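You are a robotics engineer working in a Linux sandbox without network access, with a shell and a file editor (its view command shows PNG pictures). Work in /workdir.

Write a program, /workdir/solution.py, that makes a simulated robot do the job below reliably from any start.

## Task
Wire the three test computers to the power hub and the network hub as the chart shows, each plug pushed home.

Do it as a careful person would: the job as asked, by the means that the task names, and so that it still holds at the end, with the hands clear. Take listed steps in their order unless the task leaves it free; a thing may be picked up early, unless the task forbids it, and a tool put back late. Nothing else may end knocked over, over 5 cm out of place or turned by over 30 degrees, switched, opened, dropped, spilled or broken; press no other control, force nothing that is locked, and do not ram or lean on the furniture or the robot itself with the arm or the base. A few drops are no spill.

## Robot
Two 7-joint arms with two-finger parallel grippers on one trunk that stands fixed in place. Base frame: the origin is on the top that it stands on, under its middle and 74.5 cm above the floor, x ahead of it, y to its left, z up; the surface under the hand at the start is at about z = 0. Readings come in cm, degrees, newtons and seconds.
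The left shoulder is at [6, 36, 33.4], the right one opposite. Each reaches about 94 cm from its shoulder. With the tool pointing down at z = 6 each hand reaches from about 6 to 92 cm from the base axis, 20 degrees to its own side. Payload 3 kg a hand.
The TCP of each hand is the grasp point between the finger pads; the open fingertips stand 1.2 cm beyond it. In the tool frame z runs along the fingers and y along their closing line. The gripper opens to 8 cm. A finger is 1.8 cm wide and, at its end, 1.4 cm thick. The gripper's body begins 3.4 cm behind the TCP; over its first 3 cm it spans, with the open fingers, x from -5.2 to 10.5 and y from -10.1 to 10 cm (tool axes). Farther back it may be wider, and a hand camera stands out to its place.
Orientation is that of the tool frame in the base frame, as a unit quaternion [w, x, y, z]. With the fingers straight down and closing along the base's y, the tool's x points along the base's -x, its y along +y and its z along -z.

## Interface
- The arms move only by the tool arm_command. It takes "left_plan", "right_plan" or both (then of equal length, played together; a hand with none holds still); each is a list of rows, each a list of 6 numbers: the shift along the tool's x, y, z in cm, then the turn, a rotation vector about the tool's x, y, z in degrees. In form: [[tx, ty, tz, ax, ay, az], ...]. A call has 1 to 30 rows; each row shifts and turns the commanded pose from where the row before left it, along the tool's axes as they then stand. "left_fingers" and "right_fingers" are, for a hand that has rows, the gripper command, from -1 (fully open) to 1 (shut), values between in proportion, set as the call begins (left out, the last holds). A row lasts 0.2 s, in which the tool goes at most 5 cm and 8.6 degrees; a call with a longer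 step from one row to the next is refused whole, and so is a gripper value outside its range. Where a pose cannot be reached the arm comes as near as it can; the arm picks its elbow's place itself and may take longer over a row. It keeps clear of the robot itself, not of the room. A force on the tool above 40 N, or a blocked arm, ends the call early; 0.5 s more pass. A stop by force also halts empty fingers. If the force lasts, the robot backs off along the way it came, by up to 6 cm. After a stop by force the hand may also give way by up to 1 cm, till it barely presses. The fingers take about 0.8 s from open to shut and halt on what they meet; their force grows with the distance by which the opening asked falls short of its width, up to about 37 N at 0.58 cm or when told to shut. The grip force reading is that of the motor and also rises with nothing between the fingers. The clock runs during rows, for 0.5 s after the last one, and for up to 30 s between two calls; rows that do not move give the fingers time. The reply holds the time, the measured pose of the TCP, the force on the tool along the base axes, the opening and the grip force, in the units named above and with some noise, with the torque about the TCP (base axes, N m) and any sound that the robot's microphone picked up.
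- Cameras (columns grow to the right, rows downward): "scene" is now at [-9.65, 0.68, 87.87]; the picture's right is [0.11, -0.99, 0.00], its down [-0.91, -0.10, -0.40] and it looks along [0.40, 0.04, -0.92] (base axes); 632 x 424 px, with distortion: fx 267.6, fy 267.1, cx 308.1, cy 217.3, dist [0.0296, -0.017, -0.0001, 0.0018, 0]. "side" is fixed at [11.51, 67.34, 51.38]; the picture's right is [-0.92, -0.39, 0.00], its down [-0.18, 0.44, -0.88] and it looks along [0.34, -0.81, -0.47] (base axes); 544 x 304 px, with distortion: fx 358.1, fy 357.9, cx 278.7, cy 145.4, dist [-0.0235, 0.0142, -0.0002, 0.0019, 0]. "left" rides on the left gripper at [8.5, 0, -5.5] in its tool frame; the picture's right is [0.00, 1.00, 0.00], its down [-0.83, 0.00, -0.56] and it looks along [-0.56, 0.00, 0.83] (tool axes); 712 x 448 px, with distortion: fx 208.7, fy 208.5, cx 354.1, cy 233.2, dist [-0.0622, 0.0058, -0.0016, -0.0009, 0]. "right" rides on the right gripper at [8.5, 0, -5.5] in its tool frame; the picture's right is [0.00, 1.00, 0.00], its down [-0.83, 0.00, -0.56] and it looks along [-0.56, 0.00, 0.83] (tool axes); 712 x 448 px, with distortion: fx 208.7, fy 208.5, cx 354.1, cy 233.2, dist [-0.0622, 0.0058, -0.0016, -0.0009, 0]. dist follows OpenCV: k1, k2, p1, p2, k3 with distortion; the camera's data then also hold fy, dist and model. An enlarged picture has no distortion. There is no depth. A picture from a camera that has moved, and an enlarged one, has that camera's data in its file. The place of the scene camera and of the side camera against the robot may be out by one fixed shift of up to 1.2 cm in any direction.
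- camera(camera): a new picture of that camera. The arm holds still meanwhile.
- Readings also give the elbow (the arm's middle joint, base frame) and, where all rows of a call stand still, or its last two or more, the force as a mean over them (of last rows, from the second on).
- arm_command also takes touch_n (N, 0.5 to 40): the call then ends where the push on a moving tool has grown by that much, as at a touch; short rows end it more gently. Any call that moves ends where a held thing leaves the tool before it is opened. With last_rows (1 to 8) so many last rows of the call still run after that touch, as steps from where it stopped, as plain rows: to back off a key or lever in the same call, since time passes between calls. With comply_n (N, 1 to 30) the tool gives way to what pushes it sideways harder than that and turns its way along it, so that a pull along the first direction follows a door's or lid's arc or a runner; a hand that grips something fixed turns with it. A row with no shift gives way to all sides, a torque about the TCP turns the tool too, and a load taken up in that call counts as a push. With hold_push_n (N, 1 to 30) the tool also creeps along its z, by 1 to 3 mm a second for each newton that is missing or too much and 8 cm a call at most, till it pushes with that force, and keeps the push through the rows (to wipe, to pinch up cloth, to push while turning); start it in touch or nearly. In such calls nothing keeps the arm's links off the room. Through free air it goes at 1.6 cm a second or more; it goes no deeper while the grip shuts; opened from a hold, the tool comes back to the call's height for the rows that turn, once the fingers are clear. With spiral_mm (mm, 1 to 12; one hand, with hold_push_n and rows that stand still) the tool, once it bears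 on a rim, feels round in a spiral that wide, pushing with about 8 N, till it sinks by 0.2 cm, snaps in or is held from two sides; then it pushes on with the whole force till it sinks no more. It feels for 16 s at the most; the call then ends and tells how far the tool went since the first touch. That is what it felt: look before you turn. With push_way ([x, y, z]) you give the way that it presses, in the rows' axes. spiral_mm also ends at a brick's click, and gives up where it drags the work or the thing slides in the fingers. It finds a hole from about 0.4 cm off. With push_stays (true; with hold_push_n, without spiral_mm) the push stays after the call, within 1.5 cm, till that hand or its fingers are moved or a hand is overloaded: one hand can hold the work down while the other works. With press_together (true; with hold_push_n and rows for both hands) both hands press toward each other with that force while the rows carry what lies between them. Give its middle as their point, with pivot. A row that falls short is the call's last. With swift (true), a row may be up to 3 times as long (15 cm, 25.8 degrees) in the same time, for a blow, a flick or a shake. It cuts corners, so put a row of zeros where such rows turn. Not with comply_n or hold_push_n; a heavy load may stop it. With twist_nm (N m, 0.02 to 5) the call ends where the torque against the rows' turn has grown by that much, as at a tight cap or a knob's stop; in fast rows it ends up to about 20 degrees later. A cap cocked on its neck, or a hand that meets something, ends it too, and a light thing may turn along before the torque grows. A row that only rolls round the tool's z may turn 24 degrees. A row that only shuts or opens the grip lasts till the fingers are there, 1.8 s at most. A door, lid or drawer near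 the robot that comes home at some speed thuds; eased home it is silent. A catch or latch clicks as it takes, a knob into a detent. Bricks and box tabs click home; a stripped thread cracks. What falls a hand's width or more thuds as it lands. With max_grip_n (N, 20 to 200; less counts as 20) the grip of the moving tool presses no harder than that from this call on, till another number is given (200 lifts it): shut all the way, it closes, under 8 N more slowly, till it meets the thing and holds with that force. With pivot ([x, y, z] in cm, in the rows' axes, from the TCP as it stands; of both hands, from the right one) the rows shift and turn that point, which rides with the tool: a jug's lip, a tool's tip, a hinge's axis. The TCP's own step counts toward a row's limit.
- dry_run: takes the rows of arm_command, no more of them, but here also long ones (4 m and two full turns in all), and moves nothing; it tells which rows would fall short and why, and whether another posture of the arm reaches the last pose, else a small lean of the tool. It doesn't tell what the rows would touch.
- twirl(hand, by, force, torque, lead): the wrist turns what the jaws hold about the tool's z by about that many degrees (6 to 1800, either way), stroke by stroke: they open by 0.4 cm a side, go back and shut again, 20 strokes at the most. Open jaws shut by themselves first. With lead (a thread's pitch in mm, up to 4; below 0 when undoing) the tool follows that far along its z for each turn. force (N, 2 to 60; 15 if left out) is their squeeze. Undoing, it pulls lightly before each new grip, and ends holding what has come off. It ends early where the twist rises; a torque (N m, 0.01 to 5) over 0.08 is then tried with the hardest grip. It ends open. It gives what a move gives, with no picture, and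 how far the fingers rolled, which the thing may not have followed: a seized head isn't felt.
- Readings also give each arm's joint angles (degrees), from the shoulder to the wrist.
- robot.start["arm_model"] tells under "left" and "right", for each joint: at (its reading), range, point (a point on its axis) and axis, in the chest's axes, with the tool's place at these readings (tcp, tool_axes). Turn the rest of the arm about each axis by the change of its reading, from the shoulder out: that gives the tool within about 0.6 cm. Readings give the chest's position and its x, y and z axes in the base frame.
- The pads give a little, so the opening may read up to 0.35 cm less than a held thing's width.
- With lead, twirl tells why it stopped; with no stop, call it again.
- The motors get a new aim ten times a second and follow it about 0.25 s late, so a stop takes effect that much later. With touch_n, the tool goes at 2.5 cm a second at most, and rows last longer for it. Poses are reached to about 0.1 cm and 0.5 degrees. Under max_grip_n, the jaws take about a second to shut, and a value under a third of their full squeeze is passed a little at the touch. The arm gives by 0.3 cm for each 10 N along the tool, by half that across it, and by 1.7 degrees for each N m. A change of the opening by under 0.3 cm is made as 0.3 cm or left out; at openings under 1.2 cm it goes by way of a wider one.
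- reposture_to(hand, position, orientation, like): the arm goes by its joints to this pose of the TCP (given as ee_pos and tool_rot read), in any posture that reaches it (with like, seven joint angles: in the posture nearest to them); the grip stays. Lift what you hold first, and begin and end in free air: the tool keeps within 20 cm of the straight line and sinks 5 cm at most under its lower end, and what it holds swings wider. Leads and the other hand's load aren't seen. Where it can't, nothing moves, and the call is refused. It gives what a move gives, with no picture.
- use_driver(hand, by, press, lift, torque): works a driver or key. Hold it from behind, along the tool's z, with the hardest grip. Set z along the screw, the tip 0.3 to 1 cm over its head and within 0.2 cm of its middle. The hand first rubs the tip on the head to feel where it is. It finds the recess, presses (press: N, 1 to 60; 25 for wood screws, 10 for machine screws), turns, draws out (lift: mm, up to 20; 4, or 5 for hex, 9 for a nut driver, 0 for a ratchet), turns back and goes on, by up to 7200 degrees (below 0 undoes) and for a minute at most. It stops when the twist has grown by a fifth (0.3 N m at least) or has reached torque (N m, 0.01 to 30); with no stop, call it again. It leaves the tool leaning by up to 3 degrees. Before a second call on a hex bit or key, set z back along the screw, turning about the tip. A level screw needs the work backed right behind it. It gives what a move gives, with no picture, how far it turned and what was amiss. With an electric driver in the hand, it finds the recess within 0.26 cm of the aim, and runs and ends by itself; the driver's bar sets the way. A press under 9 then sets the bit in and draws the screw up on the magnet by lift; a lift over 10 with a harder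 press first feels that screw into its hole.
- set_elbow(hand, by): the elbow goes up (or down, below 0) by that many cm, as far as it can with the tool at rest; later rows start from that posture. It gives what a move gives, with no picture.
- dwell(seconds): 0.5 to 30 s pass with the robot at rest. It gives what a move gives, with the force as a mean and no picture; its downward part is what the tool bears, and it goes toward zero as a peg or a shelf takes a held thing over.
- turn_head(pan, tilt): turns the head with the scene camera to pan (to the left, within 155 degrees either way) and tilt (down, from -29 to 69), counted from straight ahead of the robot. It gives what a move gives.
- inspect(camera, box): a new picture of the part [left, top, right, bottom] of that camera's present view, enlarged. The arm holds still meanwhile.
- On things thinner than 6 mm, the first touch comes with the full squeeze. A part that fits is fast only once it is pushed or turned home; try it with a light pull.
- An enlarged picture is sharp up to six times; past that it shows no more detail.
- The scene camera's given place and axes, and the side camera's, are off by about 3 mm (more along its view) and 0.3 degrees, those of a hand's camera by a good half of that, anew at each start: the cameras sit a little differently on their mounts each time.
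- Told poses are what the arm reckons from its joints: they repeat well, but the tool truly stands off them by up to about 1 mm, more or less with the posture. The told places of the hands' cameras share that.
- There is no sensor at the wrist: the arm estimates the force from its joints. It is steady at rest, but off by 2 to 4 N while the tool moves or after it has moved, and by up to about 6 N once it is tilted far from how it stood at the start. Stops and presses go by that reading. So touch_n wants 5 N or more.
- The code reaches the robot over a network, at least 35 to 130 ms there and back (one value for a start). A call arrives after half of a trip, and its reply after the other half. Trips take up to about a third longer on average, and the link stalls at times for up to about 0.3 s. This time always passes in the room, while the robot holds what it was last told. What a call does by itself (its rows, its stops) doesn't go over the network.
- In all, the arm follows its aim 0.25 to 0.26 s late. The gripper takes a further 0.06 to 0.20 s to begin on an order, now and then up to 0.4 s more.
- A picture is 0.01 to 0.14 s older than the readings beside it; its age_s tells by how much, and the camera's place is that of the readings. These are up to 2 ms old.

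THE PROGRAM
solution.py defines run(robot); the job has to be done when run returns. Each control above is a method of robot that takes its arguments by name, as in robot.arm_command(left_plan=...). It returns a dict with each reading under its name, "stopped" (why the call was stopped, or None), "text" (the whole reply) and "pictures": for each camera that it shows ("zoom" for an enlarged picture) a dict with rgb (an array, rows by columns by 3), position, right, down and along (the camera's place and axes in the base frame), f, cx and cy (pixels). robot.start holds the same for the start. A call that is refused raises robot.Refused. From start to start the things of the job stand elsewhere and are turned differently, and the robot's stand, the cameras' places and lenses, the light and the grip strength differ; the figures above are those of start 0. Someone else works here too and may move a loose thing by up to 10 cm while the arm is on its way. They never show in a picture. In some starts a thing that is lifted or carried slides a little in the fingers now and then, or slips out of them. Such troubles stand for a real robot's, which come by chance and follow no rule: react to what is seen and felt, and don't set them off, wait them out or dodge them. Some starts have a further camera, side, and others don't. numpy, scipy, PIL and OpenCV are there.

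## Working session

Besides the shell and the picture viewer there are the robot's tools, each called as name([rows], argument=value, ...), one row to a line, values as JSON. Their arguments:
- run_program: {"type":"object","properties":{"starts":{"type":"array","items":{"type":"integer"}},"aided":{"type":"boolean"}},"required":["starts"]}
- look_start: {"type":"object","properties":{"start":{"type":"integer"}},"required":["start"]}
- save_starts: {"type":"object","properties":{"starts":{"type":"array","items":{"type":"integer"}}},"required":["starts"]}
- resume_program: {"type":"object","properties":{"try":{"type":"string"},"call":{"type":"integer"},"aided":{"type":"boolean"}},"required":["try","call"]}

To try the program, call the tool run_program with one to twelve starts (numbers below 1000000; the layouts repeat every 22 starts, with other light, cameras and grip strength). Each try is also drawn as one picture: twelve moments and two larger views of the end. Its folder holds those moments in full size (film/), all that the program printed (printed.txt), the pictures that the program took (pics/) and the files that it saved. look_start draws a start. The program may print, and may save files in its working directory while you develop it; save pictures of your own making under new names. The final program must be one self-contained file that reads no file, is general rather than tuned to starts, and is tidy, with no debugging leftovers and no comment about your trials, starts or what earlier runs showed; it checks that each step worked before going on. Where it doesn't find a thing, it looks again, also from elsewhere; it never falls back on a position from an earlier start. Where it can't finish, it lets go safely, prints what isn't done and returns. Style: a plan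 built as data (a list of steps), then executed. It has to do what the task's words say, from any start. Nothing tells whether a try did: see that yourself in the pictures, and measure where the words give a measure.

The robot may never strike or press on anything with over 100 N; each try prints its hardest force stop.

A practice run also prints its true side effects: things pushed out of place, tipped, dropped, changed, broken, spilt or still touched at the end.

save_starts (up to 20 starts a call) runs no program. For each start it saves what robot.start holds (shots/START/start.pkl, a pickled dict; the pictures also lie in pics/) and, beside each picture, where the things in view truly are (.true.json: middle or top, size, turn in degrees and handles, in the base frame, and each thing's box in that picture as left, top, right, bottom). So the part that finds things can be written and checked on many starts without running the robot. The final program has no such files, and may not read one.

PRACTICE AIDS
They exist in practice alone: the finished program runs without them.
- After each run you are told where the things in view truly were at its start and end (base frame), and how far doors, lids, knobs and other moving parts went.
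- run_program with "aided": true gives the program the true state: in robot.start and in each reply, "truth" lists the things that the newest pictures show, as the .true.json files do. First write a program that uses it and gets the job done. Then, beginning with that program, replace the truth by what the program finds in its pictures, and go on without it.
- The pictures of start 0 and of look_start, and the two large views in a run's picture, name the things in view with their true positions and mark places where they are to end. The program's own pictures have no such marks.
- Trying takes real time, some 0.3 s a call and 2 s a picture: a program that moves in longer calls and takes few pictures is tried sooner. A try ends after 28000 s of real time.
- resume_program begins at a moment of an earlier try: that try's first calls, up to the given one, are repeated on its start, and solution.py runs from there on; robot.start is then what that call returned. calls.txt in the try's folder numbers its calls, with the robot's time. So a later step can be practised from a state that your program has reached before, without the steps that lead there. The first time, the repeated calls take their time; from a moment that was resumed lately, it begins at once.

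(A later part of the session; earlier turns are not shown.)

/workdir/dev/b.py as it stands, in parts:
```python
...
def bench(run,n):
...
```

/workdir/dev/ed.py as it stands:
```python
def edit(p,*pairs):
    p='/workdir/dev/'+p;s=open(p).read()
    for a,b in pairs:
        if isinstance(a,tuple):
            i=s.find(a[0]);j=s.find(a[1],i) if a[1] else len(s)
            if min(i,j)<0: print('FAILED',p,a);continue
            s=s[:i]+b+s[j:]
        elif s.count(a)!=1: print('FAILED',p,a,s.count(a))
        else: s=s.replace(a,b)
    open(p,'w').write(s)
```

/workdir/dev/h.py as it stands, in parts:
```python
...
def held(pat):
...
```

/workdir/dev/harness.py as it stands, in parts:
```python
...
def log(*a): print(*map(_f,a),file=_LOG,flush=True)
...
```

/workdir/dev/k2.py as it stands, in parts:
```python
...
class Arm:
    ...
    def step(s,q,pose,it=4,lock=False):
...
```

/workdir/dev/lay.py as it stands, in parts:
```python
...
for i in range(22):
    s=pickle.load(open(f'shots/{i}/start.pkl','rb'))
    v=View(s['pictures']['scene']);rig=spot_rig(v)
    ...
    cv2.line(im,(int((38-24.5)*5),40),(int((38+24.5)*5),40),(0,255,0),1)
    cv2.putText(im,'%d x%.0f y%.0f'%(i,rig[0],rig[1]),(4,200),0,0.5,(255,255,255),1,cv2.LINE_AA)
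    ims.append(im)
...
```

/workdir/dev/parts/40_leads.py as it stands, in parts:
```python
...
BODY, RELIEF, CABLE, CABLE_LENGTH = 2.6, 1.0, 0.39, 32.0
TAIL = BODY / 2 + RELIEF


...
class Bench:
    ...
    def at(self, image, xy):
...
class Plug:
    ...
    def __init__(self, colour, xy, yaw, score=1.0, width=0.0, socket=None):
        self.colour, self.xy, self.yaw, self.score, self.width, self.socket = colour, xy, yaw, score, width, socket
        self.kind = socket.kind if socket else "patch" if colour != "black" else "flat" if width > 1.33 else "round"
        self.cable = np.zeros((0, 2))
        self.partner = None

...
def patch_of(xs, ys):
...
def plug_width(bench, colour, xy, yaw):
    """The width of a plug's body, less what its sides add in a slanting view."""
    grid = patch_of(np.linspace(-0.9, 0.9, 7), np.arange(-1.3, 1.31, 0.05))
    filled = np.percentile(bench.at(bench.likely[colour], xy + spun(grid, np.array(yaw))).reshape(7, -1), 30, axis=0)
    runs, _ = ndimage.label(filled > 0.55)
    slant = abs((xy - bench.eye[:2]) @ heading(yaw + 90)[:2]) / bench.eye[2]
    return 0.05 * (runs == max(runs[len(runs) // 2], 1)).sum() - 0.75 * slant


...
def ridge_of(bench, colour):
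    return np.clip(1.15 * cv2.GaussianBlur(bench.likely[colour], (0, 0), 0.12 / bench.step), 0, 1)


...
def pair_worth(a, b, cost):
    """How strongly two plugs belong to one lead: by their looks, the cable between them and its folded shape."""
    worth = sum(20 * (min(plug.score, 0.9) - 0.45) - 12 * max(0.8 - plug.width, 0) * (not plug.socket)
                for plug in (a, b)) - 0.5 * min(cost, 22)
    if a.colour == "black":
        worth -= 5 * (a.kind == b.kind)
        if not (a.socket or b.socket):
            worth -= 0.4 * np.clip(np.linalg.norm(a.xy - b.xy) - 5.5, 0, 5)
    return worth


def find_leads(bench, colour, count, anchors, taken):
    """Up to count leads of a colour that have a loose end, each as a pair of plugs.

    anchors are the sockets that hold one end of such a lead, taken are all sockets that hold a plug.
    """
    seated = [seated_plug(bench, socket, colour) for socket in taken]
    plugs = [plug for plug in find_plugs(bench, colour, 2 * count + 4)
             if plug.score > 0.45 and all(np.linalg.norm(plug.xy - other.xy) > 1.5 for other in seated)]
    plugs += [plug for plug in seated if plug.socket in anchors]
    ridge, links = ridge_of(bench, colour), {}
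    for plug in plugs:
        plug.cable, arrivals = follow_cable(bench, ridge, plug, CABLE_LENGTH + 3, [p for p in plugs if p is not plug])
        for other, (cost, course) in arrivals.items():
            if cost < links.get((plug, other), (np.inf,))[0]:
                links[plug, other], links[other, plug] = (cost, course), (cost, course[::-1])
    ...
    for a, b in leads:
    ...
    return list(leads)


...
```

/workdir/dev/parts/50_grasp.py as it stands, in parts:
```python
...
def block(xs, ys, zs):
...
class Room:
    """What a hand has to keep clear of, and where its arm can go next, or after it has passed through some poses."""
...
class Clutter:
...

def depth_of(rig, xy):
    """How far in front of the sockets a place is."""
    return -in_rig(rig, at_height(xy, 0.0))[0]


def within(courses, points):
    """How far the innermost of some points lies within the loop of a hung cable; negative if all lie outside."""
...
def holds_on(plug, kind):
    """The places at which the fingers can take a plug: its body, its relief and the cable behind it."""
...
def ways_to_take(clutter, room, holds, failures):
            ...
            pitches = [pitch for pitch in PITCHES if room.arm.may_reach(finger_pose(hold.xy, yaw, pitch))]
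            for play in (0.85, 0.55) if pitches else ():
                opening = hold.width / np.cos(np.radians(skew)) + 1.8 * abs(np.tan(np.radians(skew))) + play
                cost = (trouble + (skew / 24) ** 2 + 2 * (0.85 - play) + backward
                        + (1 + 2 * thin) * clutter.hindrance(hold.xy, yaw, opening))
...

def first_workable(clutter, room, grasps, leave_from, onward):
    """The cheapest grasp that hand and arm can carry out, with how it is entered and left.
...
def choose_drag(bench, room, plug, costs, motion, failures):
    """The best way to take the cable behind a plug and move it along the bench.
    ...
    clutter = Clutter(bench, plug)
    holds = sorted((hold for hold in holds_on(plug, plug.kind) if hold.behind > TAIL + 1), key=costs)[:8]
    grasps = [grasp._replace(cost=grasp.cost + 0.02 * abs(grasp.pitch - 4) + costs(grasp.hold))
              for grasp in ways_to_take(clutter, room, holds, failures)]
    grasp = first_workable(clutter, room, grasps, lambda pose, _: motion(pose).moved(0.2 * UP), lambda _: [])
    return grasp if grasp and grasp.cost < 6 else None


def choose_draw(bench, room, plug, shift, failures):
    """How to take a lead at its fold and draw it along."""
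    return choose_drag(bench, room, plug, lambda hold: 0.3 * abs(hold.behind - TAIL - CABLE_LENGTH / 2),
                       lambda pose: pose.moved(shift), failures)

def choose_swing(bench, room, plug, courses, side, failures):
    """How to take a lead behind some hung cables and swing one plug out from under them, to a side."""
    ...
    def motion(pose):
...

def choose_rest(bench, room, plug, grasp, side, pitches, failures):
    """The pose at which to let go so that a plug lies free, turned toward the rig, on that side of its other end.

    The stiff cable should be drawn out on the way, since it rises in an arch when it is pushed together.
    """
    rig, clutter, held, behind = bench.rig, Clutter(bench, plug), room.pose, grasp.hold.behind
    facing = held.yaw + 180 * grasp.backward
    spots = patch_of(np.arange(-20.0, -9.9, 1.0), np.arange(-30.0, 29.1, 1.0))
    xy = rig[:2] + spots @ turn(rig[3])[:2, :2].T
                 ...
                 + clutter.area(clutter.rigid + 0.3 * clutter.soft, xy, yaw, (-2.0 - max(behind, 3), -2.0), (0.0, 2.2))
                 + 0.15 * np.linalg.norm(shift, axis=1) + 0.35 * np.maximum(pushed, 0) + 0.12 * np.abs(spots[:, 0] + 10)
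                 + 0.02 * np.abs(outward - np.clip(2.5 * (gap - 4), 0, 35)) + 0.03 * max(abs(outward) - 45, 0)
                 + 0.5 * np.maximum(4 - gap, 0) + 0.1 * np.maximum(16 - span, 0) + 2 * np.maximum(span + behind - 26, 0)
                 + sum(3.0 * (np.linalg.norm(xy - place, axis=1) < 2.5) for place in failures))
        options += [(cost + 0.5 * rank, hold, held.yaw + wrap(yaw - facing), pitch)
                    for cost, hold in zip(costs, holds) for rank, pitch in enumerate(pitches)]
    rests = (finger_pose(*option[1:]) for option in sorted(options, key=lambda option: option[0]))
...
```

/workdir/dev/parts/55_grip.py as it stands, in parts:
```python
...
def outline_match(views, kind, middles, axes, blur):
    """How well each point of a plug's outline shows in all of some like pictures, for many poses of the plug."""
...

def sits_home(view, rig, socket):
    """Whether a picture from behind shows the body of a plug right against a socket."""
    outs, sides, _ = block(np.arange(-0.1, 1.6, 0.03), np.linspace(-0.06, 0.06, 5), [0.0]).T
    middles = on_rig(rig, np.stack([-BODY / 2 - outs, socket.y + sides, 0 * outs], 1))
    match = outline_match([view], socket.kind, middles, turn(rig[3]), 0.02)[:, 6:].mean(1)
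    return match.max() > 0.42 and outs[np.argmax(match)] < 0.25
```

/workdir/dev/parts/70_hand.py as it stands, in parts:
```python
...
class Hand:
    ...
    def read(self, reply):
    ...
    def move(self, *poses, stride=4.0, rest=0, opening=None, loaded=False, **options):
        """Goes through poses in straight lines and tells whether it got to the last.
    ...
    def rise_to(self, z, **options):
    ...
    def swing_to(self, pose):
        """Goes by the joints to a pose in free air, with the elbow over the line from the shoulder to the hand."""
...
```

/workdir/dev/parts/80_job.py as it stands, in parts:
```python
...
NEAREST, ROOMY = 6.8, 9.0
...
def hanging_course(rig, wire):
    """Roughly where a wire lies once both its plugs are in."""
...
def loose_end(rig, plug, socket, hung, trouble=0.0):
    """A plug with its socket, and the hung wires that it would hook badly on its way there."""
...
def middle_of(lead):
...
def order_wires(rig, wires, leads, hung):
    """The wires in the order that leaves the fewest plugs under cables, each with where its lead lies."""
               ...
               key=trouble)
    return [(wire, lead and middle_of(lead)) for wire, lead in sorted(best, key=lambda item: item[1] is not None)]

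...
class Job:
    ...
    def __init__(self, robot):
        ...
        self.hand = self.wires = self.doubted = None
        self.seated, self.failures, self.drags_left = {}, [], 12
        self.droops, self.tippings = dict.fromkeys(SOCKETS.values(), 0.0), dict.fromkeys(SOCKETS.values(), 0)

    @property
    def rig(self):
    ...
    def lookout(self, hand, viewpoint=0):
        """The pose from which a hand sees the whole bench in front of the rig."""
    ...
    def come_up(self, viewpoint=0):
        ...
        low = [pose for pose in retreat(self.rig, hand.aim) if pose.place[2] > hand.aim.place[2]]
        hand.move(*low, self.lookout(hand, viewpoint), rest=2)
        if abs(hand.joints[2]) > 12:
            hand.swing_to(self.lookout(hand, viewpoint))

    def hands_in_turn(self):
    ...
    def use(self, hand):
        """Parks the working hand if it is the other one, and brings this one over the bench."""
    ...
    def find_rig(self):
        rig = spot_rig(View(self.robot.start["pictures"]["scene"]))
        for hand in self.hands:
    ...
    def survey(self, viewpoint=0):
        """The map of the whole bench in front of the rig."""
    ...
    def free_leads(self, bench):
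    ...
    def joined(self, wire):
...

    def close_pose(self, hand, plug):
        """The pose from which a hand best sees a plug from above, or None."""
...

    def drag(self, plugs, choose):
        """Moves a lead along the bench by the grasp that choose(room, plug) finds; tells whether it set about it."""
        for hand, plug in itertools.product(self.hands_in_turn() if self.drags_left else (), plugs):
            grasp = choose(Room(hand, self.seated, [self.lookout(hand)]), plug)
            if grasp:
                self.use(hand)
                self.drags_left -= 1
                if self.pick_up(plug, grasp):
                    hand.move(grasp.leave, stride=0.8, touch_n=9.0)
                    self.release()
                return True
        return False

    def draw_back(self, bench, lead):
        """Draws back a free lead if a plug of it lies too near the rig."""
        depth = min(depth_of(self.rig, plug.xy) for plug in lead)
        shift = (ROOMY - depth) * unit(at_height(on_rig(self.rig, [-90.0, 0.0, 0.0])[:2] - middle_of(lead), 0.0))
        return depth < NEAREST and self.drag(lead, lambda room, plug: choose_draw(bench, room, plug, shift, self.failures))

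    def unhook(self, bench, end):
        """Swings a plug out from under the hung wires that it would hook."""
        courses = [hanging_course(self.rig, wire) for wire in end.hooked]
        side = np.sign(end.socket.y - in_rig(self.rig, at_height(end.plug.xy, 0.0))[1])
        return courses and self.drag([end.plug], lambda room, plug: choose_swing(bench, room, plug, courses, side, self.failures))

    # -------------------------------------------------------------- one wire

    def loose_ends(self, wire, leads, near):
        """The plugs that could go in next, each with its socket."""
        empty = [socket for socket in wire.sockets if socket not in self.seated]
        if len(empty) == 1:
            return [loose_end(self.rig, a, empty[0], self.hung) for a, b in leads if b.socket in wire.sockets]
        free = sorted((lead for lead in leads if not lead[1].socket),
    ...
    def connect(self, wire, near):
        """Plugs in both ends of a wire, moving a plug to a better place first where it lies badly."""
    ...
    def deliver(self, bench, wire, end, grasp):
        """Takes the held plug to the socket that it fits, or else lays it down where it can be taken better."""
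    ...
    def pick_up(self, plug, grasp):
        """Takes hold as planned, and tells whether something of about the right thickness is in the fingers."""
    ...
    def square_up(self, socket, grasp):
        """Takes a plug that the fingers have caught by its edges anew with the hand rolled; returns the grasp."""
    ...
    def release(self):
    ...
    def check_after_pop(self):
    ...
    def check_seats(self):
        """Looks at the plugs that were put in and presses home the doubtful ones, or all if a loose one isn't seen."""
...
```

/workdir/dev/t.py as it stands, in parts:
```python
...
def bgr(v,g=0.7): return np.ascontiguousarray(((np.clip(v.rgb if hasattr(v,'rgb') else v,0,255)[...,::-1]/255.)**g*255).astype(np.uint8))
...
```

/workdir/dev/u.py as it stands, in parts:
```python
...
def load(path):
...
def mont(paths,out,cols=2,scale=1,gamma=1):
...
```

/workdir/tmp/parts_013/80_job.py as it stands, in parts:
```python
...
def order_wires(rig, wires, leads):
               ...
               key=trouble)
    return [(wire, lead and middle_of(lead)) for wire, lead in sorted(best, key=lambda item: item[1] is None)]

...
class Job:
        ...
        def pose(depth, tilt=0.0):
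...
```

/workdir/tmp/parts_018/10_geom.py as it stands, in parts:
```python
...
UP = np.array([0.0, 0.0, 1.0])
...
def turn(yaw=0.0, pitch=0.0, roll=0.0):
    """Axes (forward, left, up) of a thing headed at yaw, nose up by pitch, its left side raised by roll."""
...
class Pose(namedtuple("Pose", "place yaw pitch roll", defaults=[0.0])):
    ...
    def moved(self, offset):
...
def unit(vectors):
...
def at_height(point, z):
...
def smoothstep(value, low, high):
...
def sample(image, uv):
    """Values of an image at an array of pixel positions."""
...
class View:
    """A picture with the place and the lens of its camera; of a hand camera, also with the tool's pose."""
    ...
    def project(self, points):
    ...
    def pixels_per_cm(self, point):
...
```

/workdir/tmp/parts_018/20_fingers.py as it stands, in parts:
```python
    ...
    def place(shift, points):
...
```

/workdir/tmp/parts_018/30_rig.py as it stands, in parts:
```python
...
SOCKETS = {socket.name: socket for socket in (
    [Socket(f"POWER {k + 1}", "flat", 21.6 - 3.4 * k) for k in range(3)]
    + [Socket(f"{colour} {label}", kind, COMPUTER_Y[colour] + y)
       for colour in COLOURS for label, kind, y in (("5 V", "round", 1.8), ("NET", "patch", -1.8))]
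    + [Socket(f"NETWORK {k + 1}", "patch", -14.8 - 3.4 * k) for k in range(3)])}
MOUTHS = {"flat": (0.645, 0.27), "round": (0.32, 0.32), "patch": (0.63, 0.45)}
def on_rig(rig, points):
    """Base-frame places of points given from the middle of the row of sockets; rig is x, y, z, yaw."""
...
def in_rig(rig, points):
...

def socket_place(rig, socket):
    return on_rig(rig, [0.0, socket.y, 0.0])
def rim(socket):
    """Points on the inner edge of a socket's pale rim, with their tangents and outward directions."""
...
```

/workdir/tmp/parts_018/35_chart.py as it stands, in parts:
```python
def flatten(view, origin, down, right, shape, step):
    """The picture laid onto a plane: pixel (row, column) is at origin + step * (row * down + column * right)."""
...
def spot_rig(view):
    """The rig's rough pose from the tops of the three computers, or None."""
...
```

```bash
cd /workdir/dev; cat > ../tmp/e.py <<'EOF'
import sys;sys.path.insert(0,'/workdir/dev')
from ed import edit
edit('parts/55_grip.py',(('def sits_home',None),'''def sits_home(view, rig, socket):
    """Whether a picture from behind shows a plug at a socket that hides even the top of the socket's pale rim."""
    half, top = MOUTHS[socket.kind]
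    lines = block([0.0], socket.y + half * np.linspace(-0.4, 0.4, 5), top + np.arange(-0.2, 0.31, 0.02))
    pale = cv2.GaussianBlur(view.rgb, (0, 0), 0.015 * view.pixels_per_cm(socket_place(rig, socket))).min(-1)
    pale = sample(np.log(pale + 8), view.project(on_rig(rig, lines))).reshape(5, -1).mean(0)
    middles = on_rig(rig, block(np.linspace(-0.25, 0.1, 12) - BODY / 2, socket.y + np.linspace(-0.12, 0.12, 9), [0.0]))
    heel = outline_match([view], socket.kind, middles, turn(rig[3]), 0.02)[:, 16:].mean(1)
    return heel.max() > 0.35 and (pale[6:-6] - np.maximum(pale[:-12], pale[12:])).max() < 0.18
'''))
edit('parts/40_leads.py',
 ('"flat" if width > 1.33 else "round"','"flat" if width > FLAT_FROM else "round"'),
 ('TAIL = BODY / 2 + RELIEF\n','TAIL, FLAT_FROM = BODY / 2 + RELIEF, 1.25\n'),
 ('.sum() - 0.75 * slant','.sum() - 0.55 * slant'),
 ('''    return np.clip(1.15 * cv2.GaussianBlur(bench.likely[colour], (0, 0), 0.12 / bench.step), 0, 1)
''','''    """A map that is 1 along the middle of the cables of a colour; the black ones show thinner."""
    lying = 1.15 * bench.likely[colour] + 0.5 * (colour == "black") * bench.maps[colour]
    return np.clip(cv2.GaussianBlur(lying, (0, 0), 0.12 / bench.step), 0, 1)
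'''),
 ('''    if a.colour == "black":
        worth -= 5 * (a.kind == b.kind)
        if not (a.socket or b.socket):
            worth -= 0.4 * np.clip(np.linalg.norm(a.xy - b.xy) - 5.5, 0, 5)
    return worth
''','''    apart = np.linalg.norm(a.xy - b.xy) * (not b.socket)
    if a.colour == "black":
        unlike = (a.width - FLAT_FROM) * (-1 if b.kind == "flat" else 1) + 0.2 if b.socket else abs(a.width - b.width)
        worth -= 5 * smoothstep(unlike, 0.25, 0.0) + 0.4 * np.clip(apart - 5.5, 0, 5)
    return worth - max(apart - 22, 0)
'''),
 ('''             if plug.score > 0.45 and all(np.linalg.norm(plug.xy - other.xy) > 1.5 for other in seated)]''',
  '''             if plug.score > 0.45 and depth_of(bench.rig, plug.xy) < 30
             and all(np.linalg.norm(plug.xy - other.xy) > 1.5 for other in seated)]'''))
edit('parts/50_grasp.py',
 ('''def depth_of(rig, xy):
    """How far in front of the sockets a place is."""
    return -in_rig(rig, at_height(xy, 0.0))[0]


''',''),
 ('''            for play in (0.85, 0.55) if pitches else ():
''','''            for narrow, play in enumerate((1.6, 0.9) if thin else (0.85, 0.55)) if pitches else ():
'''),
 ('2 * (0.85 - play) + backward','0.6 * narrow + 1.5 * backward'),
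 ('''    holds = sorted((hold for hold in holds_on(plug, plug.kind) if hold.behind > TAIL + 1), key=costs)[:8]
''','''    holds = [hold for hold in holds_on(plug, plug.kind) if hold.behind > TAIL + 1 and costs(hold) < 4]
'''),
 ('''    grasp = first_workable(clutter, room, grasps, lambda pose, _: motion(pose).moved(0.2 * UP), lambda _: [])
    return grasp if grasp and grasp.cost < 6 else None
''','''    return first_workable(clutter, room, [grasp for grasp in grasps if grasp.cost < 6],
                          lambda pose, _: motion(pose).moved(0.2 * UP), lambda _: [])
'''),
 ('''    """How to take a lead at its fold and draw it along."""
    return choose_drag(bench, room, plug, lambda hold: 0.3 * abs(hold.behind - TAIL - CABLE_LENGTH / 2),
''','''    """How to take a lead, best at its fold, and draw it along."""
    return choose_drag(bench, room, plug, lambda hold: min(0.5 * abs(hold.behind - TAIL - CABLE_LENGTH / 2), 1.5),
'''),
 ('''def choose_rest(bench, room, plug, grasp, side, pitches, failures):
    """The pose at which to let go so that a plug lies free, turned toward the rig, on that side of its other end.

    The stiff cable should be drawn out on the way, since it rises in an arch when it is pushed together.
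    """''','''def choose_rest(bench, room, plug, grasp, side, pitches, over, failures):
    """The pose at which to let go so that a plug lies free, turned toward the rig, on that side of its other end.

    The stiff cable should be drawn out on the way, since it rises in an arch when it is pushed together. The hand
    should stay within the loops of the hung cables that lie over it, or it drags them along.
    """'''),
 ('''                 + sum(3.0 * (np.linalg.norm(xy - place, axis=1) < 2.5) for place in failures))
''','''                 + sum(3.0 * (np.linalg.norm(xy - place, axis=1) < 2.5) for place in failures)
                 + sum(np.array([max(1 - within([course], [hold]), 0.0) for hold in holds]) for course in over))
'''),
 ('spots = patch_of(np.arange(-20.0, -9.9, 1.0)','over = [course for course in over if within([course], [held.place[:2]]) > -1.5]\n    spots = patch_of(np.arange(-20.0, -6.9, 1.0)'),
 ('+ 0.12 * np.abs(spots[:, 0] + 10)','\n                 + np.interp(spots[:, 0], [-20, -10, -7], [1.2, 0.0, 2.0])'),
 )
edit('parts/30_rig.py',('''def socket_place(''','''def depth_of(rig, xy):
    """How far in front of the sockets a place is."""
    return -in_rig(rig, at_height(xy, 0.0))[0]


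def socket_place('''))
edit('parts/80_job.py',
 ('''    return [(wire, lead and middle_of(lead)) for wire, lead in sorted(best, key=lambda item: item[1] is not None)]''',
  '''    return [(wire, lead and middle_of(lead)) for wire, lead in sorted(best, key=lambda item: item[1] is None)]'''),
 ('''        self.seated, self.failures, self.drags_left = {}, [], 12
''','''        self.seated, self.failures, self.setbacks, self.drags_left = {}, [], Counter(), 14
'''),
 ('''        self.droops, self.tippings = dict.fromkeys(SOCKETS.values(), 0.0), dict.fromkeys(SOCKETS.values(), 0)
''','''        self.droops, self.tippings, self.layers = Counter(), Counter(), []
'''),
 ('''        hand.move(*low, self.lookout(hand, viewpoint), rest=2)
        if abs(hand.joints[2]) > 12:
            hand.swing_to(self.lookout(hand, viewpoint))
''','''        twisted = abs(hand.aim.yaw - self.rig[3]) > 120
        hand.move(*low, hand.aim.at(28.0)._replace(pitch=-10.0) if twisted else self.lookout(hand, viewpoint), rest=2)
        if twisted or abs(hand.joints[2]) > 12:
            hand.swing_to(self.lookout(hand, viewpoint))
'''),
 (('    def drag(self','    # -------------------------------------------------------------- one wire'),'''    def drag(self, plugs, choose):
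        """Moves a lead along the bench by the best grasp that choose(room, plug) finds; tells whether it set about it."""
        options = []
        for hand, (rank, plug) in itertools.product(self.hands_in_turn(), enumerate(plugs if self.drags_left else ())):
            trouble = 1.0 * (hand is not self.hand) + 0.7 * rank
            grasp = all(trouble < total for total, *_ in options) and choose(Room(hand, self.seated, [self.lookout(hand)]), plug)
            if grasp:
                options.append((trouble + grasp.cost, hand, plug, grasp))
        if options:
            _, hand, plug, grasp = min(options, key=lambda option: option[0])
            self.use(hand)
            self.drags_left -= 1
            if self.pick_up(plug, grasp):
                hand.move(grasp.leave, stride=0.8, touch_n=9.0)
                self.release()
        return bool(options)

    def draw_back(self, bench, lead):
        """Draws back a free lead if a plug of it lies too near the rig."""
        lead = sorted(lead, key=lambda plug: depth_of(self.rig, plug.xy))
        depth = depth_of(self.rig, lead[0].xy)
        shift = (ROOMY - depth) * unit(at_height(on_rig(self.rig, [-90.0, 0.0, 0.0])[:2] - middle_of(lead), 0.0))
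        return depth < NEAREST and self.drag(lead, lambda room, plug: choose_draw(bench, room, plug, shift, self.failures))

    def unhook(self, bench, end):
        """Swings a plug out from under the hung wires if it would hook one of them."""
        courses = [hanging_course(self.rig, wire) for wire in self.hung]
        side = np.sign(end.socket.y - in_rig(self.rig, at_height(end.plug.xy, 0.0))[1])
        return end.hooked and self.drag([end.plug], lambda room, plug: choose_swing(bench, room, plug, courses, side, self.failures))

'''),
 ('''            return [loose_end(self.rig, a, empty[0], self.hung) for a, b in leads if b.socket in wire.sockets]''',
  '''            return [loose_end(self.rig, a, empty[0], self.lying_over(wire, a)) for a, b in leads if b.socket in wire.sockets]'''),
 ('''    def close_pose(''','''    def lying_over(self, wire, plug):
        """The hung wires that lie over the plug of a wire: those that were laid later, or earlier round its lead."""
        return [other for other in self.hung if (other, wire) in self.covers]

    def close_pose('''),
)
EOF
echo skip
```

```text
skip
```

```bash
cd /workdir/dev; python - <<'EOF'
s=open('../tmp/e.py').read()
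i=s.index(" ('''            return [loose_end(self.rig, a, empty[0], self.hung)")
s=s[:i]+r'''
 (('    def connect(self','            bench = self.survey(misses)'),"""    def connect(self, wire, near):
        \"\"\"Plugs in both ends of a wire, moving a plug to a better place first where it lies badly.

        It breaks off where another plug has come out meanwhile.
        \"\"\"
        misses, drags, others = 0, 0, set(self.seated) - set(wire.sockets)
        for _ in range(12):
            if self.joined(wire) or misses > len(self.VIEWPOINTS):
                break
            self.come_up(misses)
            if "pop" in self.sounds:
                self.check_seats()
                if not others <= set(self.seated):
                    return False
"""),
 ("""                self.deliver(bench, wire, end, self.square_up(end.socket, grasp))
""","""                self.deliver(bench, wire, end, self.square_up(end.socket, grasp))
        self.setbacks[wire] += not self.joined(wire)
"""),
 ("""    def check_after_pop(self):
        if "pop" in self.sounds:
            self.check_seats()

""",""),
 ("""        rest = choose_rest(bench, self.room, end.plug, grasp, side, pitches[3 * (behind > TAIL):], self.failures)
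""","""        rest = choose_rest(bench, self.room, end.plug, grasp, side, pitches[3 * (behind > TAIL):], self.loops, self.failures)
"""),
 ("""    def close_pose(""","""    @property
    def loops(self):
        return [hanging_course(self.rig, wire) for wire in self.hung]

    def close_pose("""),
 ("""        courses = [hanging_course(self.rig, wire) for wire in self.hung]
""",""),
 ("choose_swing(bench, room, plug, courses, side","choose_swing(bench, room, plug, self.loops, side"),
 ("""        hand.rise_to(z, stride=1.5)
        hand.move(pose.at(hand.aim.place[2]), stride=1.5, rest=1)
""","""        if hand.rise_to(z, stride=0.5, touch_n=7.0):
            hand.move(pose.at(hand.aim.place[2]), stride=0.5, touch_n=7.0)
"""),
 ("hand.move(pose.moved(0.6 * UP), stride=0.8, touch_n=9.0)","hand.move(pose.moved(0.6 * UP), stride=0.5, touch_n=7.0)"),
 ("hand.move(pose._replace(place=at_height(hand.aim.place, pose.place[2] + 0.1)), stride=0.5, touch_n=9.0)",
  "hand.move(pose._replace(place=at_height(hand.aim.place, pose.place[2] + 0.1), yaw=hand.aim.yaw), stride=0.5, touch_n=9.0)"),
 ("""        hand = self.hand
        low = [""","""        hand = self.hand
        if np.linalg.norm(hand.aim.place - self.lookout(hand, viewpoint).place) < 0.5:
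            return
        low = ["""),
 ("self.droops, self.tippings, self.layers = Counter(), Counter(), []","self.droops, self.tippings = Counter(), Counter()"),
 (('    def plan_wiring','    def stand_clear'),"""    def lay_out(self, count):
        \"\"\"Finds so many free leads, from other places if need be, and draws back those that lie too near the rig.\"\"\"
        found = []
        while len(found) < len(self.VIEWPOINTS) and max(map(len, found), default=-1) < count:
            bench = self.survey(len(found))
            found.append(self.free_leads(bench))
            if any(self.draw_back(bench, lead) for lead in found[-1]):
                found = []
        return max(found, key=len)

    def plan_wiring(self):
        \"\"\"The wires still to be joined, each with where its lead lies: begun ones first, troublesome ones last.\"\"\"
        self.check_seats()
        wires = [wire for wire in self.wires if not self.joined(wire) and self.setbacks[wire] < 3]
        fresh = [wire for wire in wires if self.seated.keys().isdisjoint(wire.sockets)]
        order = [(wire, None) for wire in wires if wire not in fresh]
        order += order_wires(self.rig, fresh, self.lay_out(len(fresh)), self.hung) if fresh else []
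        return sorted(order, key=lambda item: self.setbacks[item[0]])

"""),
 ("""    for _ in range(4):
""","""    for _ in range(12):
"""),
 ("""        for step in plan:
            step.action(*step.arguments)
""","""        for step in plan:
            if not step.action(*step.arguments):
                break
"""),
)
edit('parts/10_geom.py',('import namedtuple','import Counter, namedtuple'))
'''
open('../tmp/e.py','w').write(s)
EOF
python ../tmp/e.py; cd ..; dev/build.sh; python tmp/t2.py; sed -n '/^def choose_rest/,$p' dev/parts/50_grasp.py; python dev/e.py 019 020
```

```text
1956 solution.py
019_start50 [('blue', -5), ('P3', 4), ('red ', -15), ('P2', 13), ('P1', 24), ('yell', -28)] 0.8
    blue [('NETWORK 3', np.float64(0.0), []), ('blue NET', np.float64(3.8), [])]
    P3 [('POWER 3', np.float64(0.0), []), ('blue 5 V', np.float64(0.0), [])]
    red  [('red NET', np.float64(1.2), ['blue']), ('NETWORK 1', np.float64(8.7), [])]
    P2 [('yellow 5 V', np.float64(0.0), []), ('POWER 2', np.float64(0.5), [])]
    P1 [('red 5 V', np.float64(0.0), []), ('POWER 1', np.float64(2.7), [])]
    yell [('yellow NET', np.float64(0.4), []), ('NETWORK 2', np.float64(6.1), [])]
  draw blue right G([24.4 -5.3  1.4] y55 p4 r0 o2.0 b17.3 c1.6) in leave
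  draw blue left G([24.6 -5.   1.5] y55 p-16 r0 o2.0 b17.3 c2.0) in leave
016_start2 [('P1', 17), ('blue', -4), ('P3', 6), ('P2', 29), ('red ', -14), ('yell', -29)] 0.8
    P1 [('red 5 V', np.float64(0.0), []), ('POWER 1', np.float64(0.4), [])]
    blue [('NETWORK 3', np.float64(0.1), []), ('blue NET', np.float64(4.5), [])]
    P3 [('POWER 3', np.float64(0.0), []), ('blue 5 V', np.float64(0.0), [])]
    P2 [('yellow 5 V', np.float64(0.7), []), ('POWER 2', np.float64(6.9), [])]
    red  [('red NET', np.float64(1.1), ['blue']), ('NETWORK 1', np.float64(6.8), [])]
    yell [('yellow NET', np.float64(0.8), []), ('NETWORK 2', np.float64(6.8), [])]
  draw red right None
  draw red left G([ 18.3 -17.4   1.4] y-98 p4 r-0 o2.0 b18.3 c0.0) leave
  draw yellow right None
  draw yellow left G([ 30.7 -32.1   1.4] y-19 p4 r-0 o2.0 b4.3 c1.5) leave
  draw black right G([27.9 21.4  1.4] y-17 p4 r-0 o2.0 b4.3 c1.5) leave
  draw black left None
  draw black right G([17.8  7.5  1.4] y270 p4 r-0 o2.4 b18.3 c0.3) leave
  draw black left G([17.8  8.1  1.5] y-108 p-16 r-0 o2.0 b19.3 c0.9) leave
013_start0 [('P1', 13), ('blue', -4), ('P3', 4), ('P2', 24), ('red ', -14), ('yell', -23)] 0.8
    P1 [('POWER 1', np.float64(0.0), []), ('red 5 V', np.float64(0.7), [])]
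    blue [('NETWORK 3', np.float64(0.1), []), ('blue NET', np.float64(4.1), [])]
    P3 [('POWER 3', np.float64(0.0), []), ('blue 5 V', np.float64(0.0), [])]
    P2 [('yellow 5 V', np.float64(0.6), []), ('POWER 2', np.float64(5.3), [])]
    red  [('red NET', np.float64(1.1), ['blue']), ('NETWORK 1', np.float64(7.0), [])]
    yell [('yellow NET', np.float64(1.2), ['blue']), ('NETWORK 2', np.float64(7.2), [])]
  draw yellow right None
  draw yellow left G([ 29.5 -27.6   1.4] y1 p4 r0 o2.0 b4.3 c1.5) leave
  draw black right G([17.9 -2.9  1.4] y115 p4 r0 o2.0 b18.3 c0.1) leave
  draw black left G([17.9 -2.9  1.4] y-245 p4 r0 o2.0 b18.3 c0.1) leave
013_start4 [('P1', 15), ('blue', -5), ('P3', 4), ('P2', 26), ('red ', -14), ('yell', -26)] 0.8
    P1 [('POWER 1', np.float64(0.2), []), ('red 5 V', np.float64(0.3), [])]
    blue [('NETWORK 3', np.float64(0.0), []), ('blue NET', np.float64(4.7), [])]
    P3 [('POWER 3', np.float64(0.0), []), ('blue 5 V', np.float64(0.0), [])]
    P2 [('yellow 5 V', np.float64(0.2), []), ('POWER 2', np.float64(5.2), [])]
    red  [('red NET', np.float64(1.1), ['blue']), ('NETWORK 1', np.float64(7.7), [])]
    yell [('yellow NET', np.float64(0.3), []), ('NETWORK 2', np.float64(5.5), [])]
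  draw yellow right None
  draw yellow left G([ 29.1 -38.1   1.5] y21 p-10 r0 o2.4 b9.3 c2.0) leave
  draw black right G([ 34.1 -10.9   1.4] y8 p4 r0 o2.0 b4.3 c1.7) leave
  draw black left G([21.7 -9.8  1.4] y-86 p4 r-0 o2.0 b18.3 c0.0) leave
  draw black right G([25.1 18.   1.4] y275 p4 r-0 o2.4 b16.3 c1.5) leave
  draw black left G([35.5 13.   1.4] y-17 p4 r-0 o2.0 b4.3 c1.5) leave
  draw black right G([25.1  4.3  1.4] y260 p4 r-0 o2.0 b18.3 c0.0) leave
  draw black left G([25.1  4.3  1.4] y-100 p4 r-0 o2.0 b18.3 c0.0) leave
[('NETWORK 3', np.float64(1.0378995418178787), ['red ']), ('blue NET', np.float64(7.401017204494129), [])]
G([ 28.1 -11.5   1.4] y-9 p4 r-0 o2.0 b6.8 c1.0) leave Pose(place=array([ 22.789, -13.493,   1.578]), yaw=np.float64(-45.439147036396676), pitch=4, roll=np.float64(-0.0)) 1.2194762229919434
[('NETWORK 3', np.float64(1.0314064480162537), ['red ']), ('blue NET', np.float64(6.394936262507562), [])]
G([27.8 -9.8  1.4] y-25 p4 r-0 o2.0 b11.3 c1.7) leave Pose(place=array([ 24.953, -10.915,   1.578]), yaw=np.float64(-55.03608967553549), pitch=4, roll=np.float64(-0.0)) 1.127669334411621
def choose_rest(bench, room, plug, grasp, side, pitches, over, failures):
    """The pose at which to let go so that a plug lies free, turned toward the rig, on that side of its other end.

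    The stiff cable should be drawn out on the way, since it rises in an arch when it is pushed together. The hand
    should stay within the loops of the hung cables that lie over it, or it drags them along.
    """
    rig, clutter, held, behind = bench.rig, Clutter(bench, plug), room.pose, grasp.hold.behind
    facing = held.yaw + 180 * grasp.backward
    over = [course for course in over if within([course], [held.place[:2]]) > -1.5]
    spots = patch_of(np.arange(-20.0, -6.9, 1.0), np.arange(-30.0, 29.1, 1.0))
    xy = rig[:2] + spots @ turn(rig[3])[:2, :2].T
    gap, options = side * (spots[:, 1] - in_rig(rig, at_height(plug.partner.xy, 0.0))[1]), []
    for outward in (0.0, 20.0, 40.0, side * wrap(facing - rig[3])):
        yaw = rig[3] + side * outward
        holds = xy - behind * heading(yaw)[:2]
        span, shift = np.linalg.norm(holds - plug.partner.tail, axis=1), holds - held.place[:2]
        pushed = (10 * (heading(yaw) - heading(facing))[:2] - shift) @ heading(facing)[:2]
        costs = (2.5 * clutter.area(clutter.rigid, xy, yaw, (-2.5, 3.5), (0.0, 3.6))
                 + 0.6 * clutter.area(clutter.soft, xy, yaw, (-2.0, 3.0), (0.0, 2.8))
                 + clutter.area(clutter.rigid + 0.3 * clutter.soft, xy, yaw, (-2.0 - max(behind, 3), -2.0), (0.0, 2.2))
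                 + 0.15 * np.linalg.norm(shift, axis=1) + 0.35 * np.maximum(pushed, 0) 
                 + np.interp(spots[:, 0], [-20, -10, -7], [1.2, 0.0, 2.0])
                 + 0.02 * np.abs(outward - np.clip(2.5 * (gap - 4), 0, 35)) + 0.03 * max(abs(outward) - 45, 0)
                 + 0.5 * np.maximum(4 - gap, 0) + 0.1 * np.maximum(16 - span, 0) + 2 * np.maximum(span + behind - 26, 0)
                 + sum(3.0 * (np.linalg.norm(xy - place, axis=1) < 2.5) for place in failures)
                 + sum(np.array([max(1 - within([course], [hold]), 0.0) for hold in holds]) for course in over))
        options += [(cost + 0.5 * rank, hold, held.yaw + wrap(yaw - facing), pitch)
                    for cost, hold in zip(costs, holds) for rank, pitch in enumerate(pitches)]
    rests = (finger_pose(*option[1:]) for option in sorted(options, key=lambda option: option[0]))
    rests = itertools.islice((rest for rest in rests if room.admits(rest, 2.5)), 150)
    return next((rest for rest in rests if room.passes(rest.at(4.0), rest, *retreat(rig, rest))), None)
```

run_program(starts=[23])

```text
start 23: the program ran to its end; ended at 833 s after 451 calls; force stops 0; side effects: none; picture: runs/021_start23/film.png
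truly, at the start (base frame, cm): power lead middle [23.4, 7.6, 0.4]; flat power plug middle [32.0, 14.2, 0.5], turned -65.0 degrees; round power plug middle [32.3, 9.6, 0.6], turned -58.0 degrees; power lead middle [31.2, 8.5, 0.8]; flat power plug middle [40.9, 8.4, 0.5], turned -99.0 degrees; round power plug middle [40.1, 3.8, 0.6], turned -99.0 degrees; power lead middle [26.5, -0.2, 0.5]; flat power plug middle [36.3, -2.9, 0.5], turned -116.0 degrees; round power plug middle [34.0, -6.8, 0.6], turned -120.0 degrees; red patch lead middle [30.7, -29.6, 0.3]; red patch plug middle [40.2, -25.7, 0.6], turned -80.0 degrees; red patch plug middle [41.0, -30.2, 0.6], turned -81.0 degrees; yellow patch lead middle [23.5, -38.0, 0.3]; yellow patch plug middle [33.4, -35.3, 0.6], turned -88.0 degrees; yellow patch plug middle [33.6, -39.9, 0.6], turned -88.0 degrees; blue patch lead middle [29.1, -11.3, 0.3]
truly, at the end (base frame, cm): power lead middle [35.7, -2.2, 2.3]; flat power plug middle [44.1, 6.2, 4.2], turned -90.0 degrees; round power plug middle [43.9, -10.2, 4.1], turned -89.0 degrees; power lead middle [34.8, -3.1, 2.5]; flat power plug middle [44.1, 2.8, 4.2], turned -90.0 degrees; round power plug middle [43.4, -7.1, 1.2], turned -61.0 degrees; power lead middle [39.2, -11.0, 2.9]; flat power plug middle [44.6, -2.3, 1.2], turned -12.0 degrees; round power plug middle [44.0, -18.1, 4.2], turned -92.0 degrees; red patch lead middle [36.0, -16.3, 2.6]; red patch plug middle [44.4, -5.8, 4.2], turned -90.0 degrees; red patch plug middle [44.4, -26.8, 4.2], turned -90.0 degrees; yellow patch lead middle [34.1, -20.8, 1.3]; yellow patch plug middle [44.4, -13.8, 4.2], turned -90.0 degrees; yellow patch plug middle [39.3, -33.9, 0.6], turned -150.0 degrees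; blue patch lead middle [34.8, -27.6, 2.4]
aborted
```

```bash
cd /workdir; python dev/s.py 021; grep 'plan_wiring\|choose_draw\|choose_swing\|connect' runs/021_start23/log.txt | cut -c1-260; python dev/q.py 021_start23 0 21 2>/dev/null
```

```text
== 021_start23 aborted
  jump#33 True 4.74 [55. 14. -4. 95. 20. 88. 47.] [16. 17. 40. 96. 10. 85. 54.] P([36.7 -12.9 36.4] y-0 p-25 r0)
  #112 push_in blue NET -> False | <blue patch [37.7 -13.6] y57 s1.00 w1.45> G([37.4 -13.9 1.5] y37 p12 r0 o3.0 b0.0 direct c0.9) blue NET right
  #116 put_down P([37.4 -13.9 1.5] y37 p12 r0) 7.40 -> | <blue patch [37.7 -13.6] y57 s1.00 w1.45> G([37.4 -13.9 1.5] y37 p12 r0 o3.0 b0.0 direct c0.9) blue NET right
  regrip 25 [0.22 -0.99 4.] [-0.53 -0.03 -1.51]
  #196 pick_up -> False () 6.04 2.36 | <black round [34.2 1.3] y78 s0.86 w1.15> G([34. 0.5 1.4] y54 p4 r0 o2.9 b0.7 direct c3.9) in[-0.7 0.5] leave yellow 5 V right
  #237 put_down P([32.2 -5.5 1.4] y-40 p4 r0) 4.00 -> 1.88 | <black round [36. 0.2] y71 s0.75 w1.15> G([33.9 -4.9 1.4] y53 p4 r0 o1.3 b5.3 c7.4) in[1. -0.7] leave yellow 5 V right
  elbow (10.31 -44.18 64.70)
  heard#249 pop [34.45 -6.05 1.93]
  regrip 43 [0.35 -0.97 12.] None
  seat 44 POWER 3 False
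  seat 46 yellow 5 V False
  #276 press_home yellow 5 V -> None
  #282 press_home POWER 3 -> None
  #282 connect POWER 1-red 5 V -> False t=534 cpu=83
  seat 51 yellow 5 V False
  #298 press_home yellow 5 V -> None
  regrip 62 [0.5 -1.34 20.] [0.06 -0.2 -1.72]
  regrip 68 [0.35 -0.78 12.] [-0.03 -0.09 8.96]
  regrip 69 [0.32 -0.87 20.96] [-0.06 0.01 -9.19]
  #382 spirals 2 | <red patch [37.6 -29.9] y-1 s1.00 w1.45> G([37.2 -29.9 1.5] y-1 p12 r-0 o2.3 b0.0 direct c0.2) NETWORK 1 left
  regrip 77 [0.22 -0.82 4.] [-0.04 -0.18 -2.95]
  stop#439 the held thing left the tool; the commanded pose is now the [34.99 -36.68 7.46]
  regrip 81 [0.58 -1.15 -16.] [0.06 1.66 51.29]
  #443 push_in NETWORK 2 -> False | <yellow patch [35.4 -37.2] y-75 s1.00 w1.44> G([35.1 -36.7 1.7] y-75 p-16 r5 o2.3 b0.7 direct c1.3) NETWORK 2 right
  #445 put_down P([35.4 -28.9 1.4] y-0 p-6 r0) 7.40 -> | <yellow patch [35.4 -37.2] y-75 s1.00 w1.44> G([35.1 -36.7 1.7] y-75 p-16 r5 o2.3 b0.7 direct c1.3) NETWORK 2 right
  ABORT
   {'in': 10, 'sweep': 2, 'roll': 7, 'spiral': 2} True t=748 cpu=116
  #24 choose_draw B01 L <red patch [ 40.6 -30.1] y8 s0.99 w1.42> [-4.33  0.83  0.  ] -> G([ 23.9 -28.9   1.5] y-116 p12 r-0 o2.0 b19.3 c0.7) leave
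  #36 choose_draw B03 L <blue patch [ 38.7 -13.7] y-27 s1.00 w1.47> [-2.45  0.13  0.  ] -> G([22.9 -9.7  1.4] y-255 p4 r0 o2.0 b19.3 c0.5) leave
  #49 choose_draw B05 L <black flat [40.8  8.4] y-11 s0.86 w1.52> [-4.27 -0.88  0.  ] -> G([36.5  9.6  1.4] y-32 p4 r-0 o2.0 b4.3 c1.5) leave
  #49 choose_draw B05 L <black round [40.  4.] y-8 s0.96 w1.03> [-4.27 -0.88  0.  ] -> G([25.3  8.9  1.4] y-78 p-4 r-0 o2.0 b16.3 c1.3) leave
  #49 choose_draw B05 R <black flat [40.8  8.4] y-11 s0.86 w1.52> [-4.27 -0.88  0.  ] -> G([25.3  9.2  1.4] y107 p4 r0 o2.4 b19.3 c0.7) in[ 0. -0.] leave
  #61 choose_draw B07 L <black round [39.9  3.9] y-3 s0.96 w1.04> [-3.47 -0.71  0.  ] -> G([22.9  7.   1.4] y-72 p-4 r-0 o2.0 b18.3 c0.2) leave
  #73 plan_wiring -> ((blue NET-NETWORK 3 [ 35.   -14.71]) (POWER 3-blue 5 V [35.03 -4.73]) (POWER 2-yellow 5 V [34.74  7.32]) (POWER 1-red 5 V [31.43 11.84]) (red NET-NETWORK 1 [ 36.21 -27.38]) (yellow NET-NETWORK 2 [ 33.16 -37.47]))
  #138 connect blue NET-NETWORK 3 -> True t=273 cpu=47 
  #183 connect POWER 3-blue 5 V -> True t=349 cpu=59 
  #261 connect POWER 2-yellow 5 V -> True t=494 cpu=82 
  #282 connect POWER 1-red 5 V -> False t=534 cpu=83 
  #310 plan_wiring -> ((POWER 3-blue 5 V None) (red NET-NETWORK 1 [ 36.39 -27.64]) (yellow NET-NETWORK 2 [ 33.32 -37.81]) (POWER 1-red 5 V None))
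  #332 connect POWER 3-blue 5 V -> True t=617 cpu=103 
  #336 choose_swing B63 R <red patch [ 35.  -25.2] y-5 s1.00 w1.41> -> None None
  #336 choose_swing B63 L <red patch [ 35.  -25.2] y-5 s1.00 w1.41> -> G([ 26.  -25.1   1.5] y11 p-10 r0 o2.0 b9.3 c1.7) leave P([ 23.4 -23.1   1.7] y35 p-10 r0)
  #404 connect red NET-NETWORK 1 -> True t=748 cpu=116 
25
```

View /workdir/tmp/a.png

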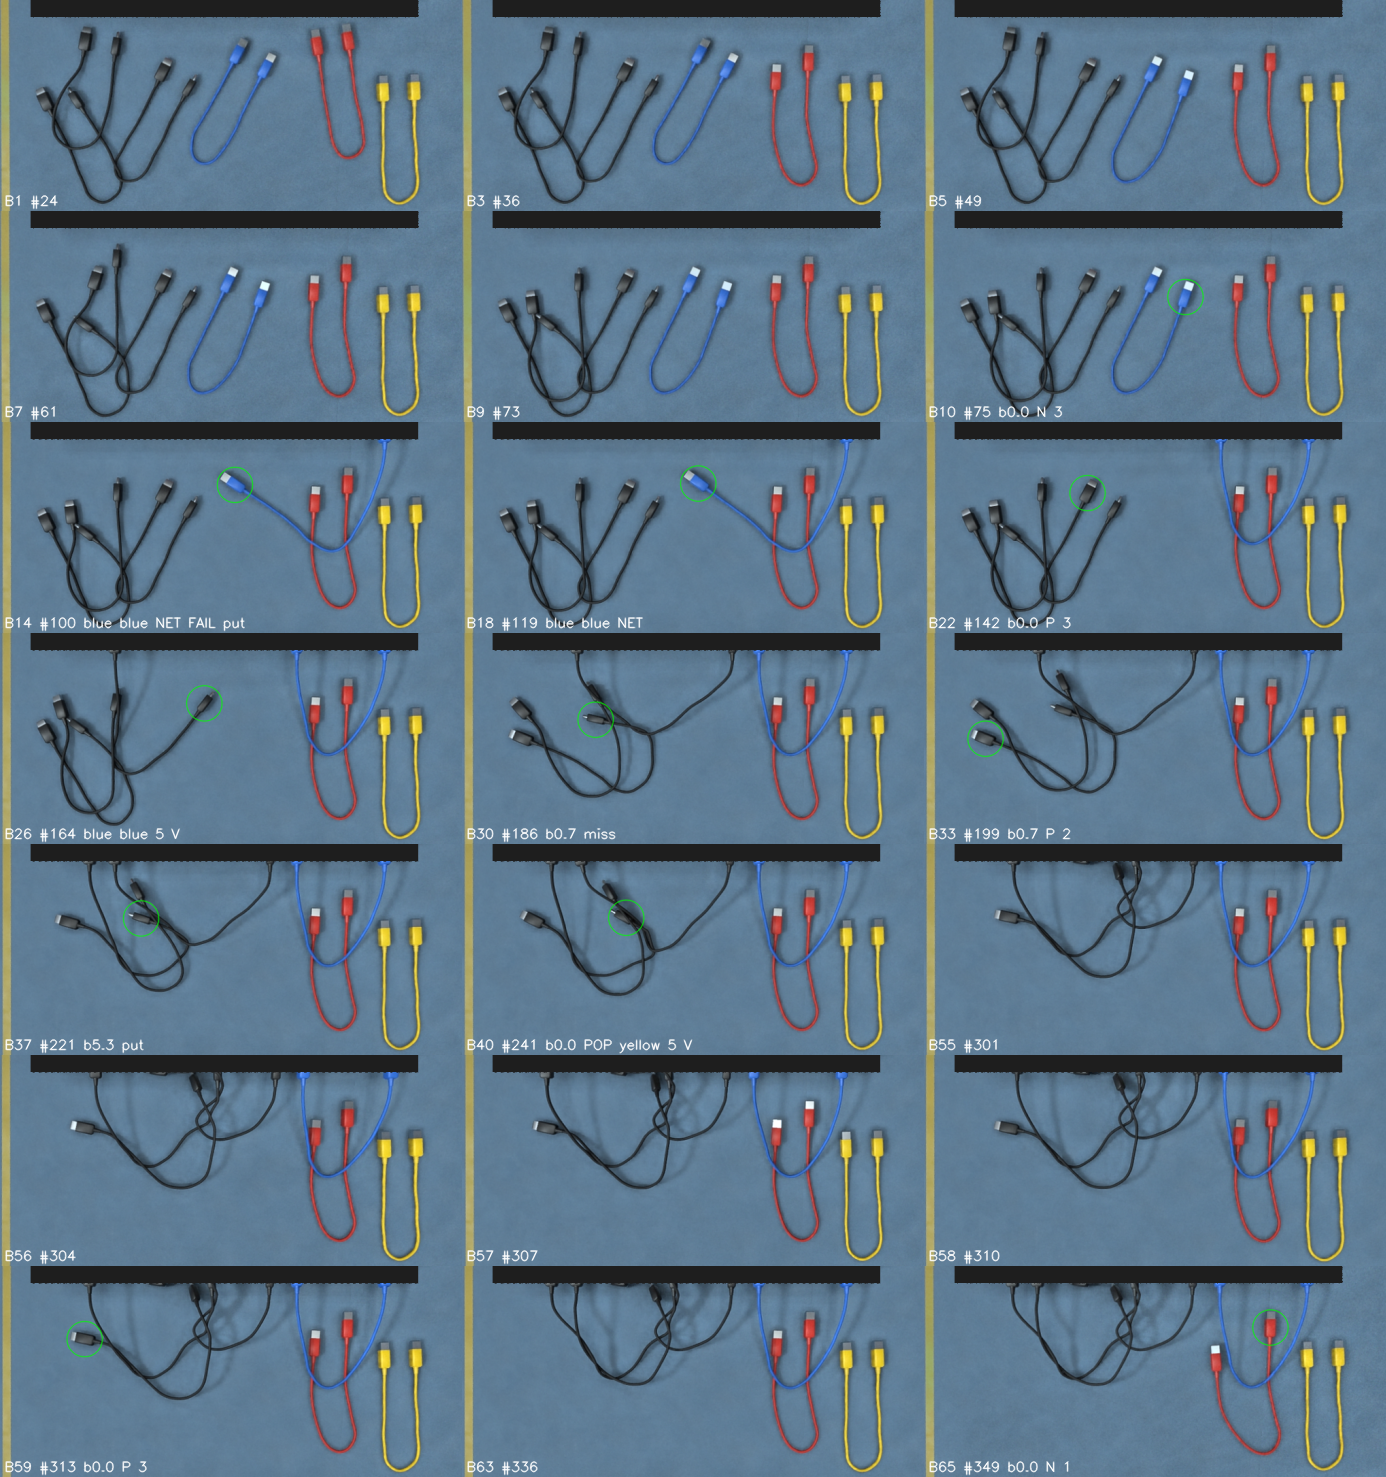

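```bash
cd /workdir; cat > dev/lay2.py <<'EOF'
import sys;sys.path.insert(0,'/workdir/dev')
from t import *
ims=[]
for i in map(int,sys.argv[1:]):
    s=pickle.load(open(f'shots/{i}/start.pkl','rb'))
    v=View(s['pictures']['scene']);rig=spot_rig(v)
    ax=turn(rig[3]);corner=at_height(on_rig(rig,[4,34,0]),0.4)
    rgb,_=flatten(v,corner,-ax[:,0],-ax[:,1],(270,560),0.125)
    im=bgr(rgb,0.7)
    im=cv2.addWeighted(im,1.8,cv2.GaussianBlur(im,(0,0),2.5),-0.8,0)
    cv2.line(im,(int((34-24.5)*8),32),(int((34+24.5)*8),32),(0,255,0),1)
    cv2.putText(im,'%d x%.0f y%.0f'%(i,rig[0],rig[1]),(4,262),0,0.5,(255,255,255),1,cv2.LINE_AA)
    ims.append(im)
mont(ims,'tmp/a.png',3)
EOF
python dev/lay2.py $(seq 0 21) | tail -1
```

```text
(no output)
```

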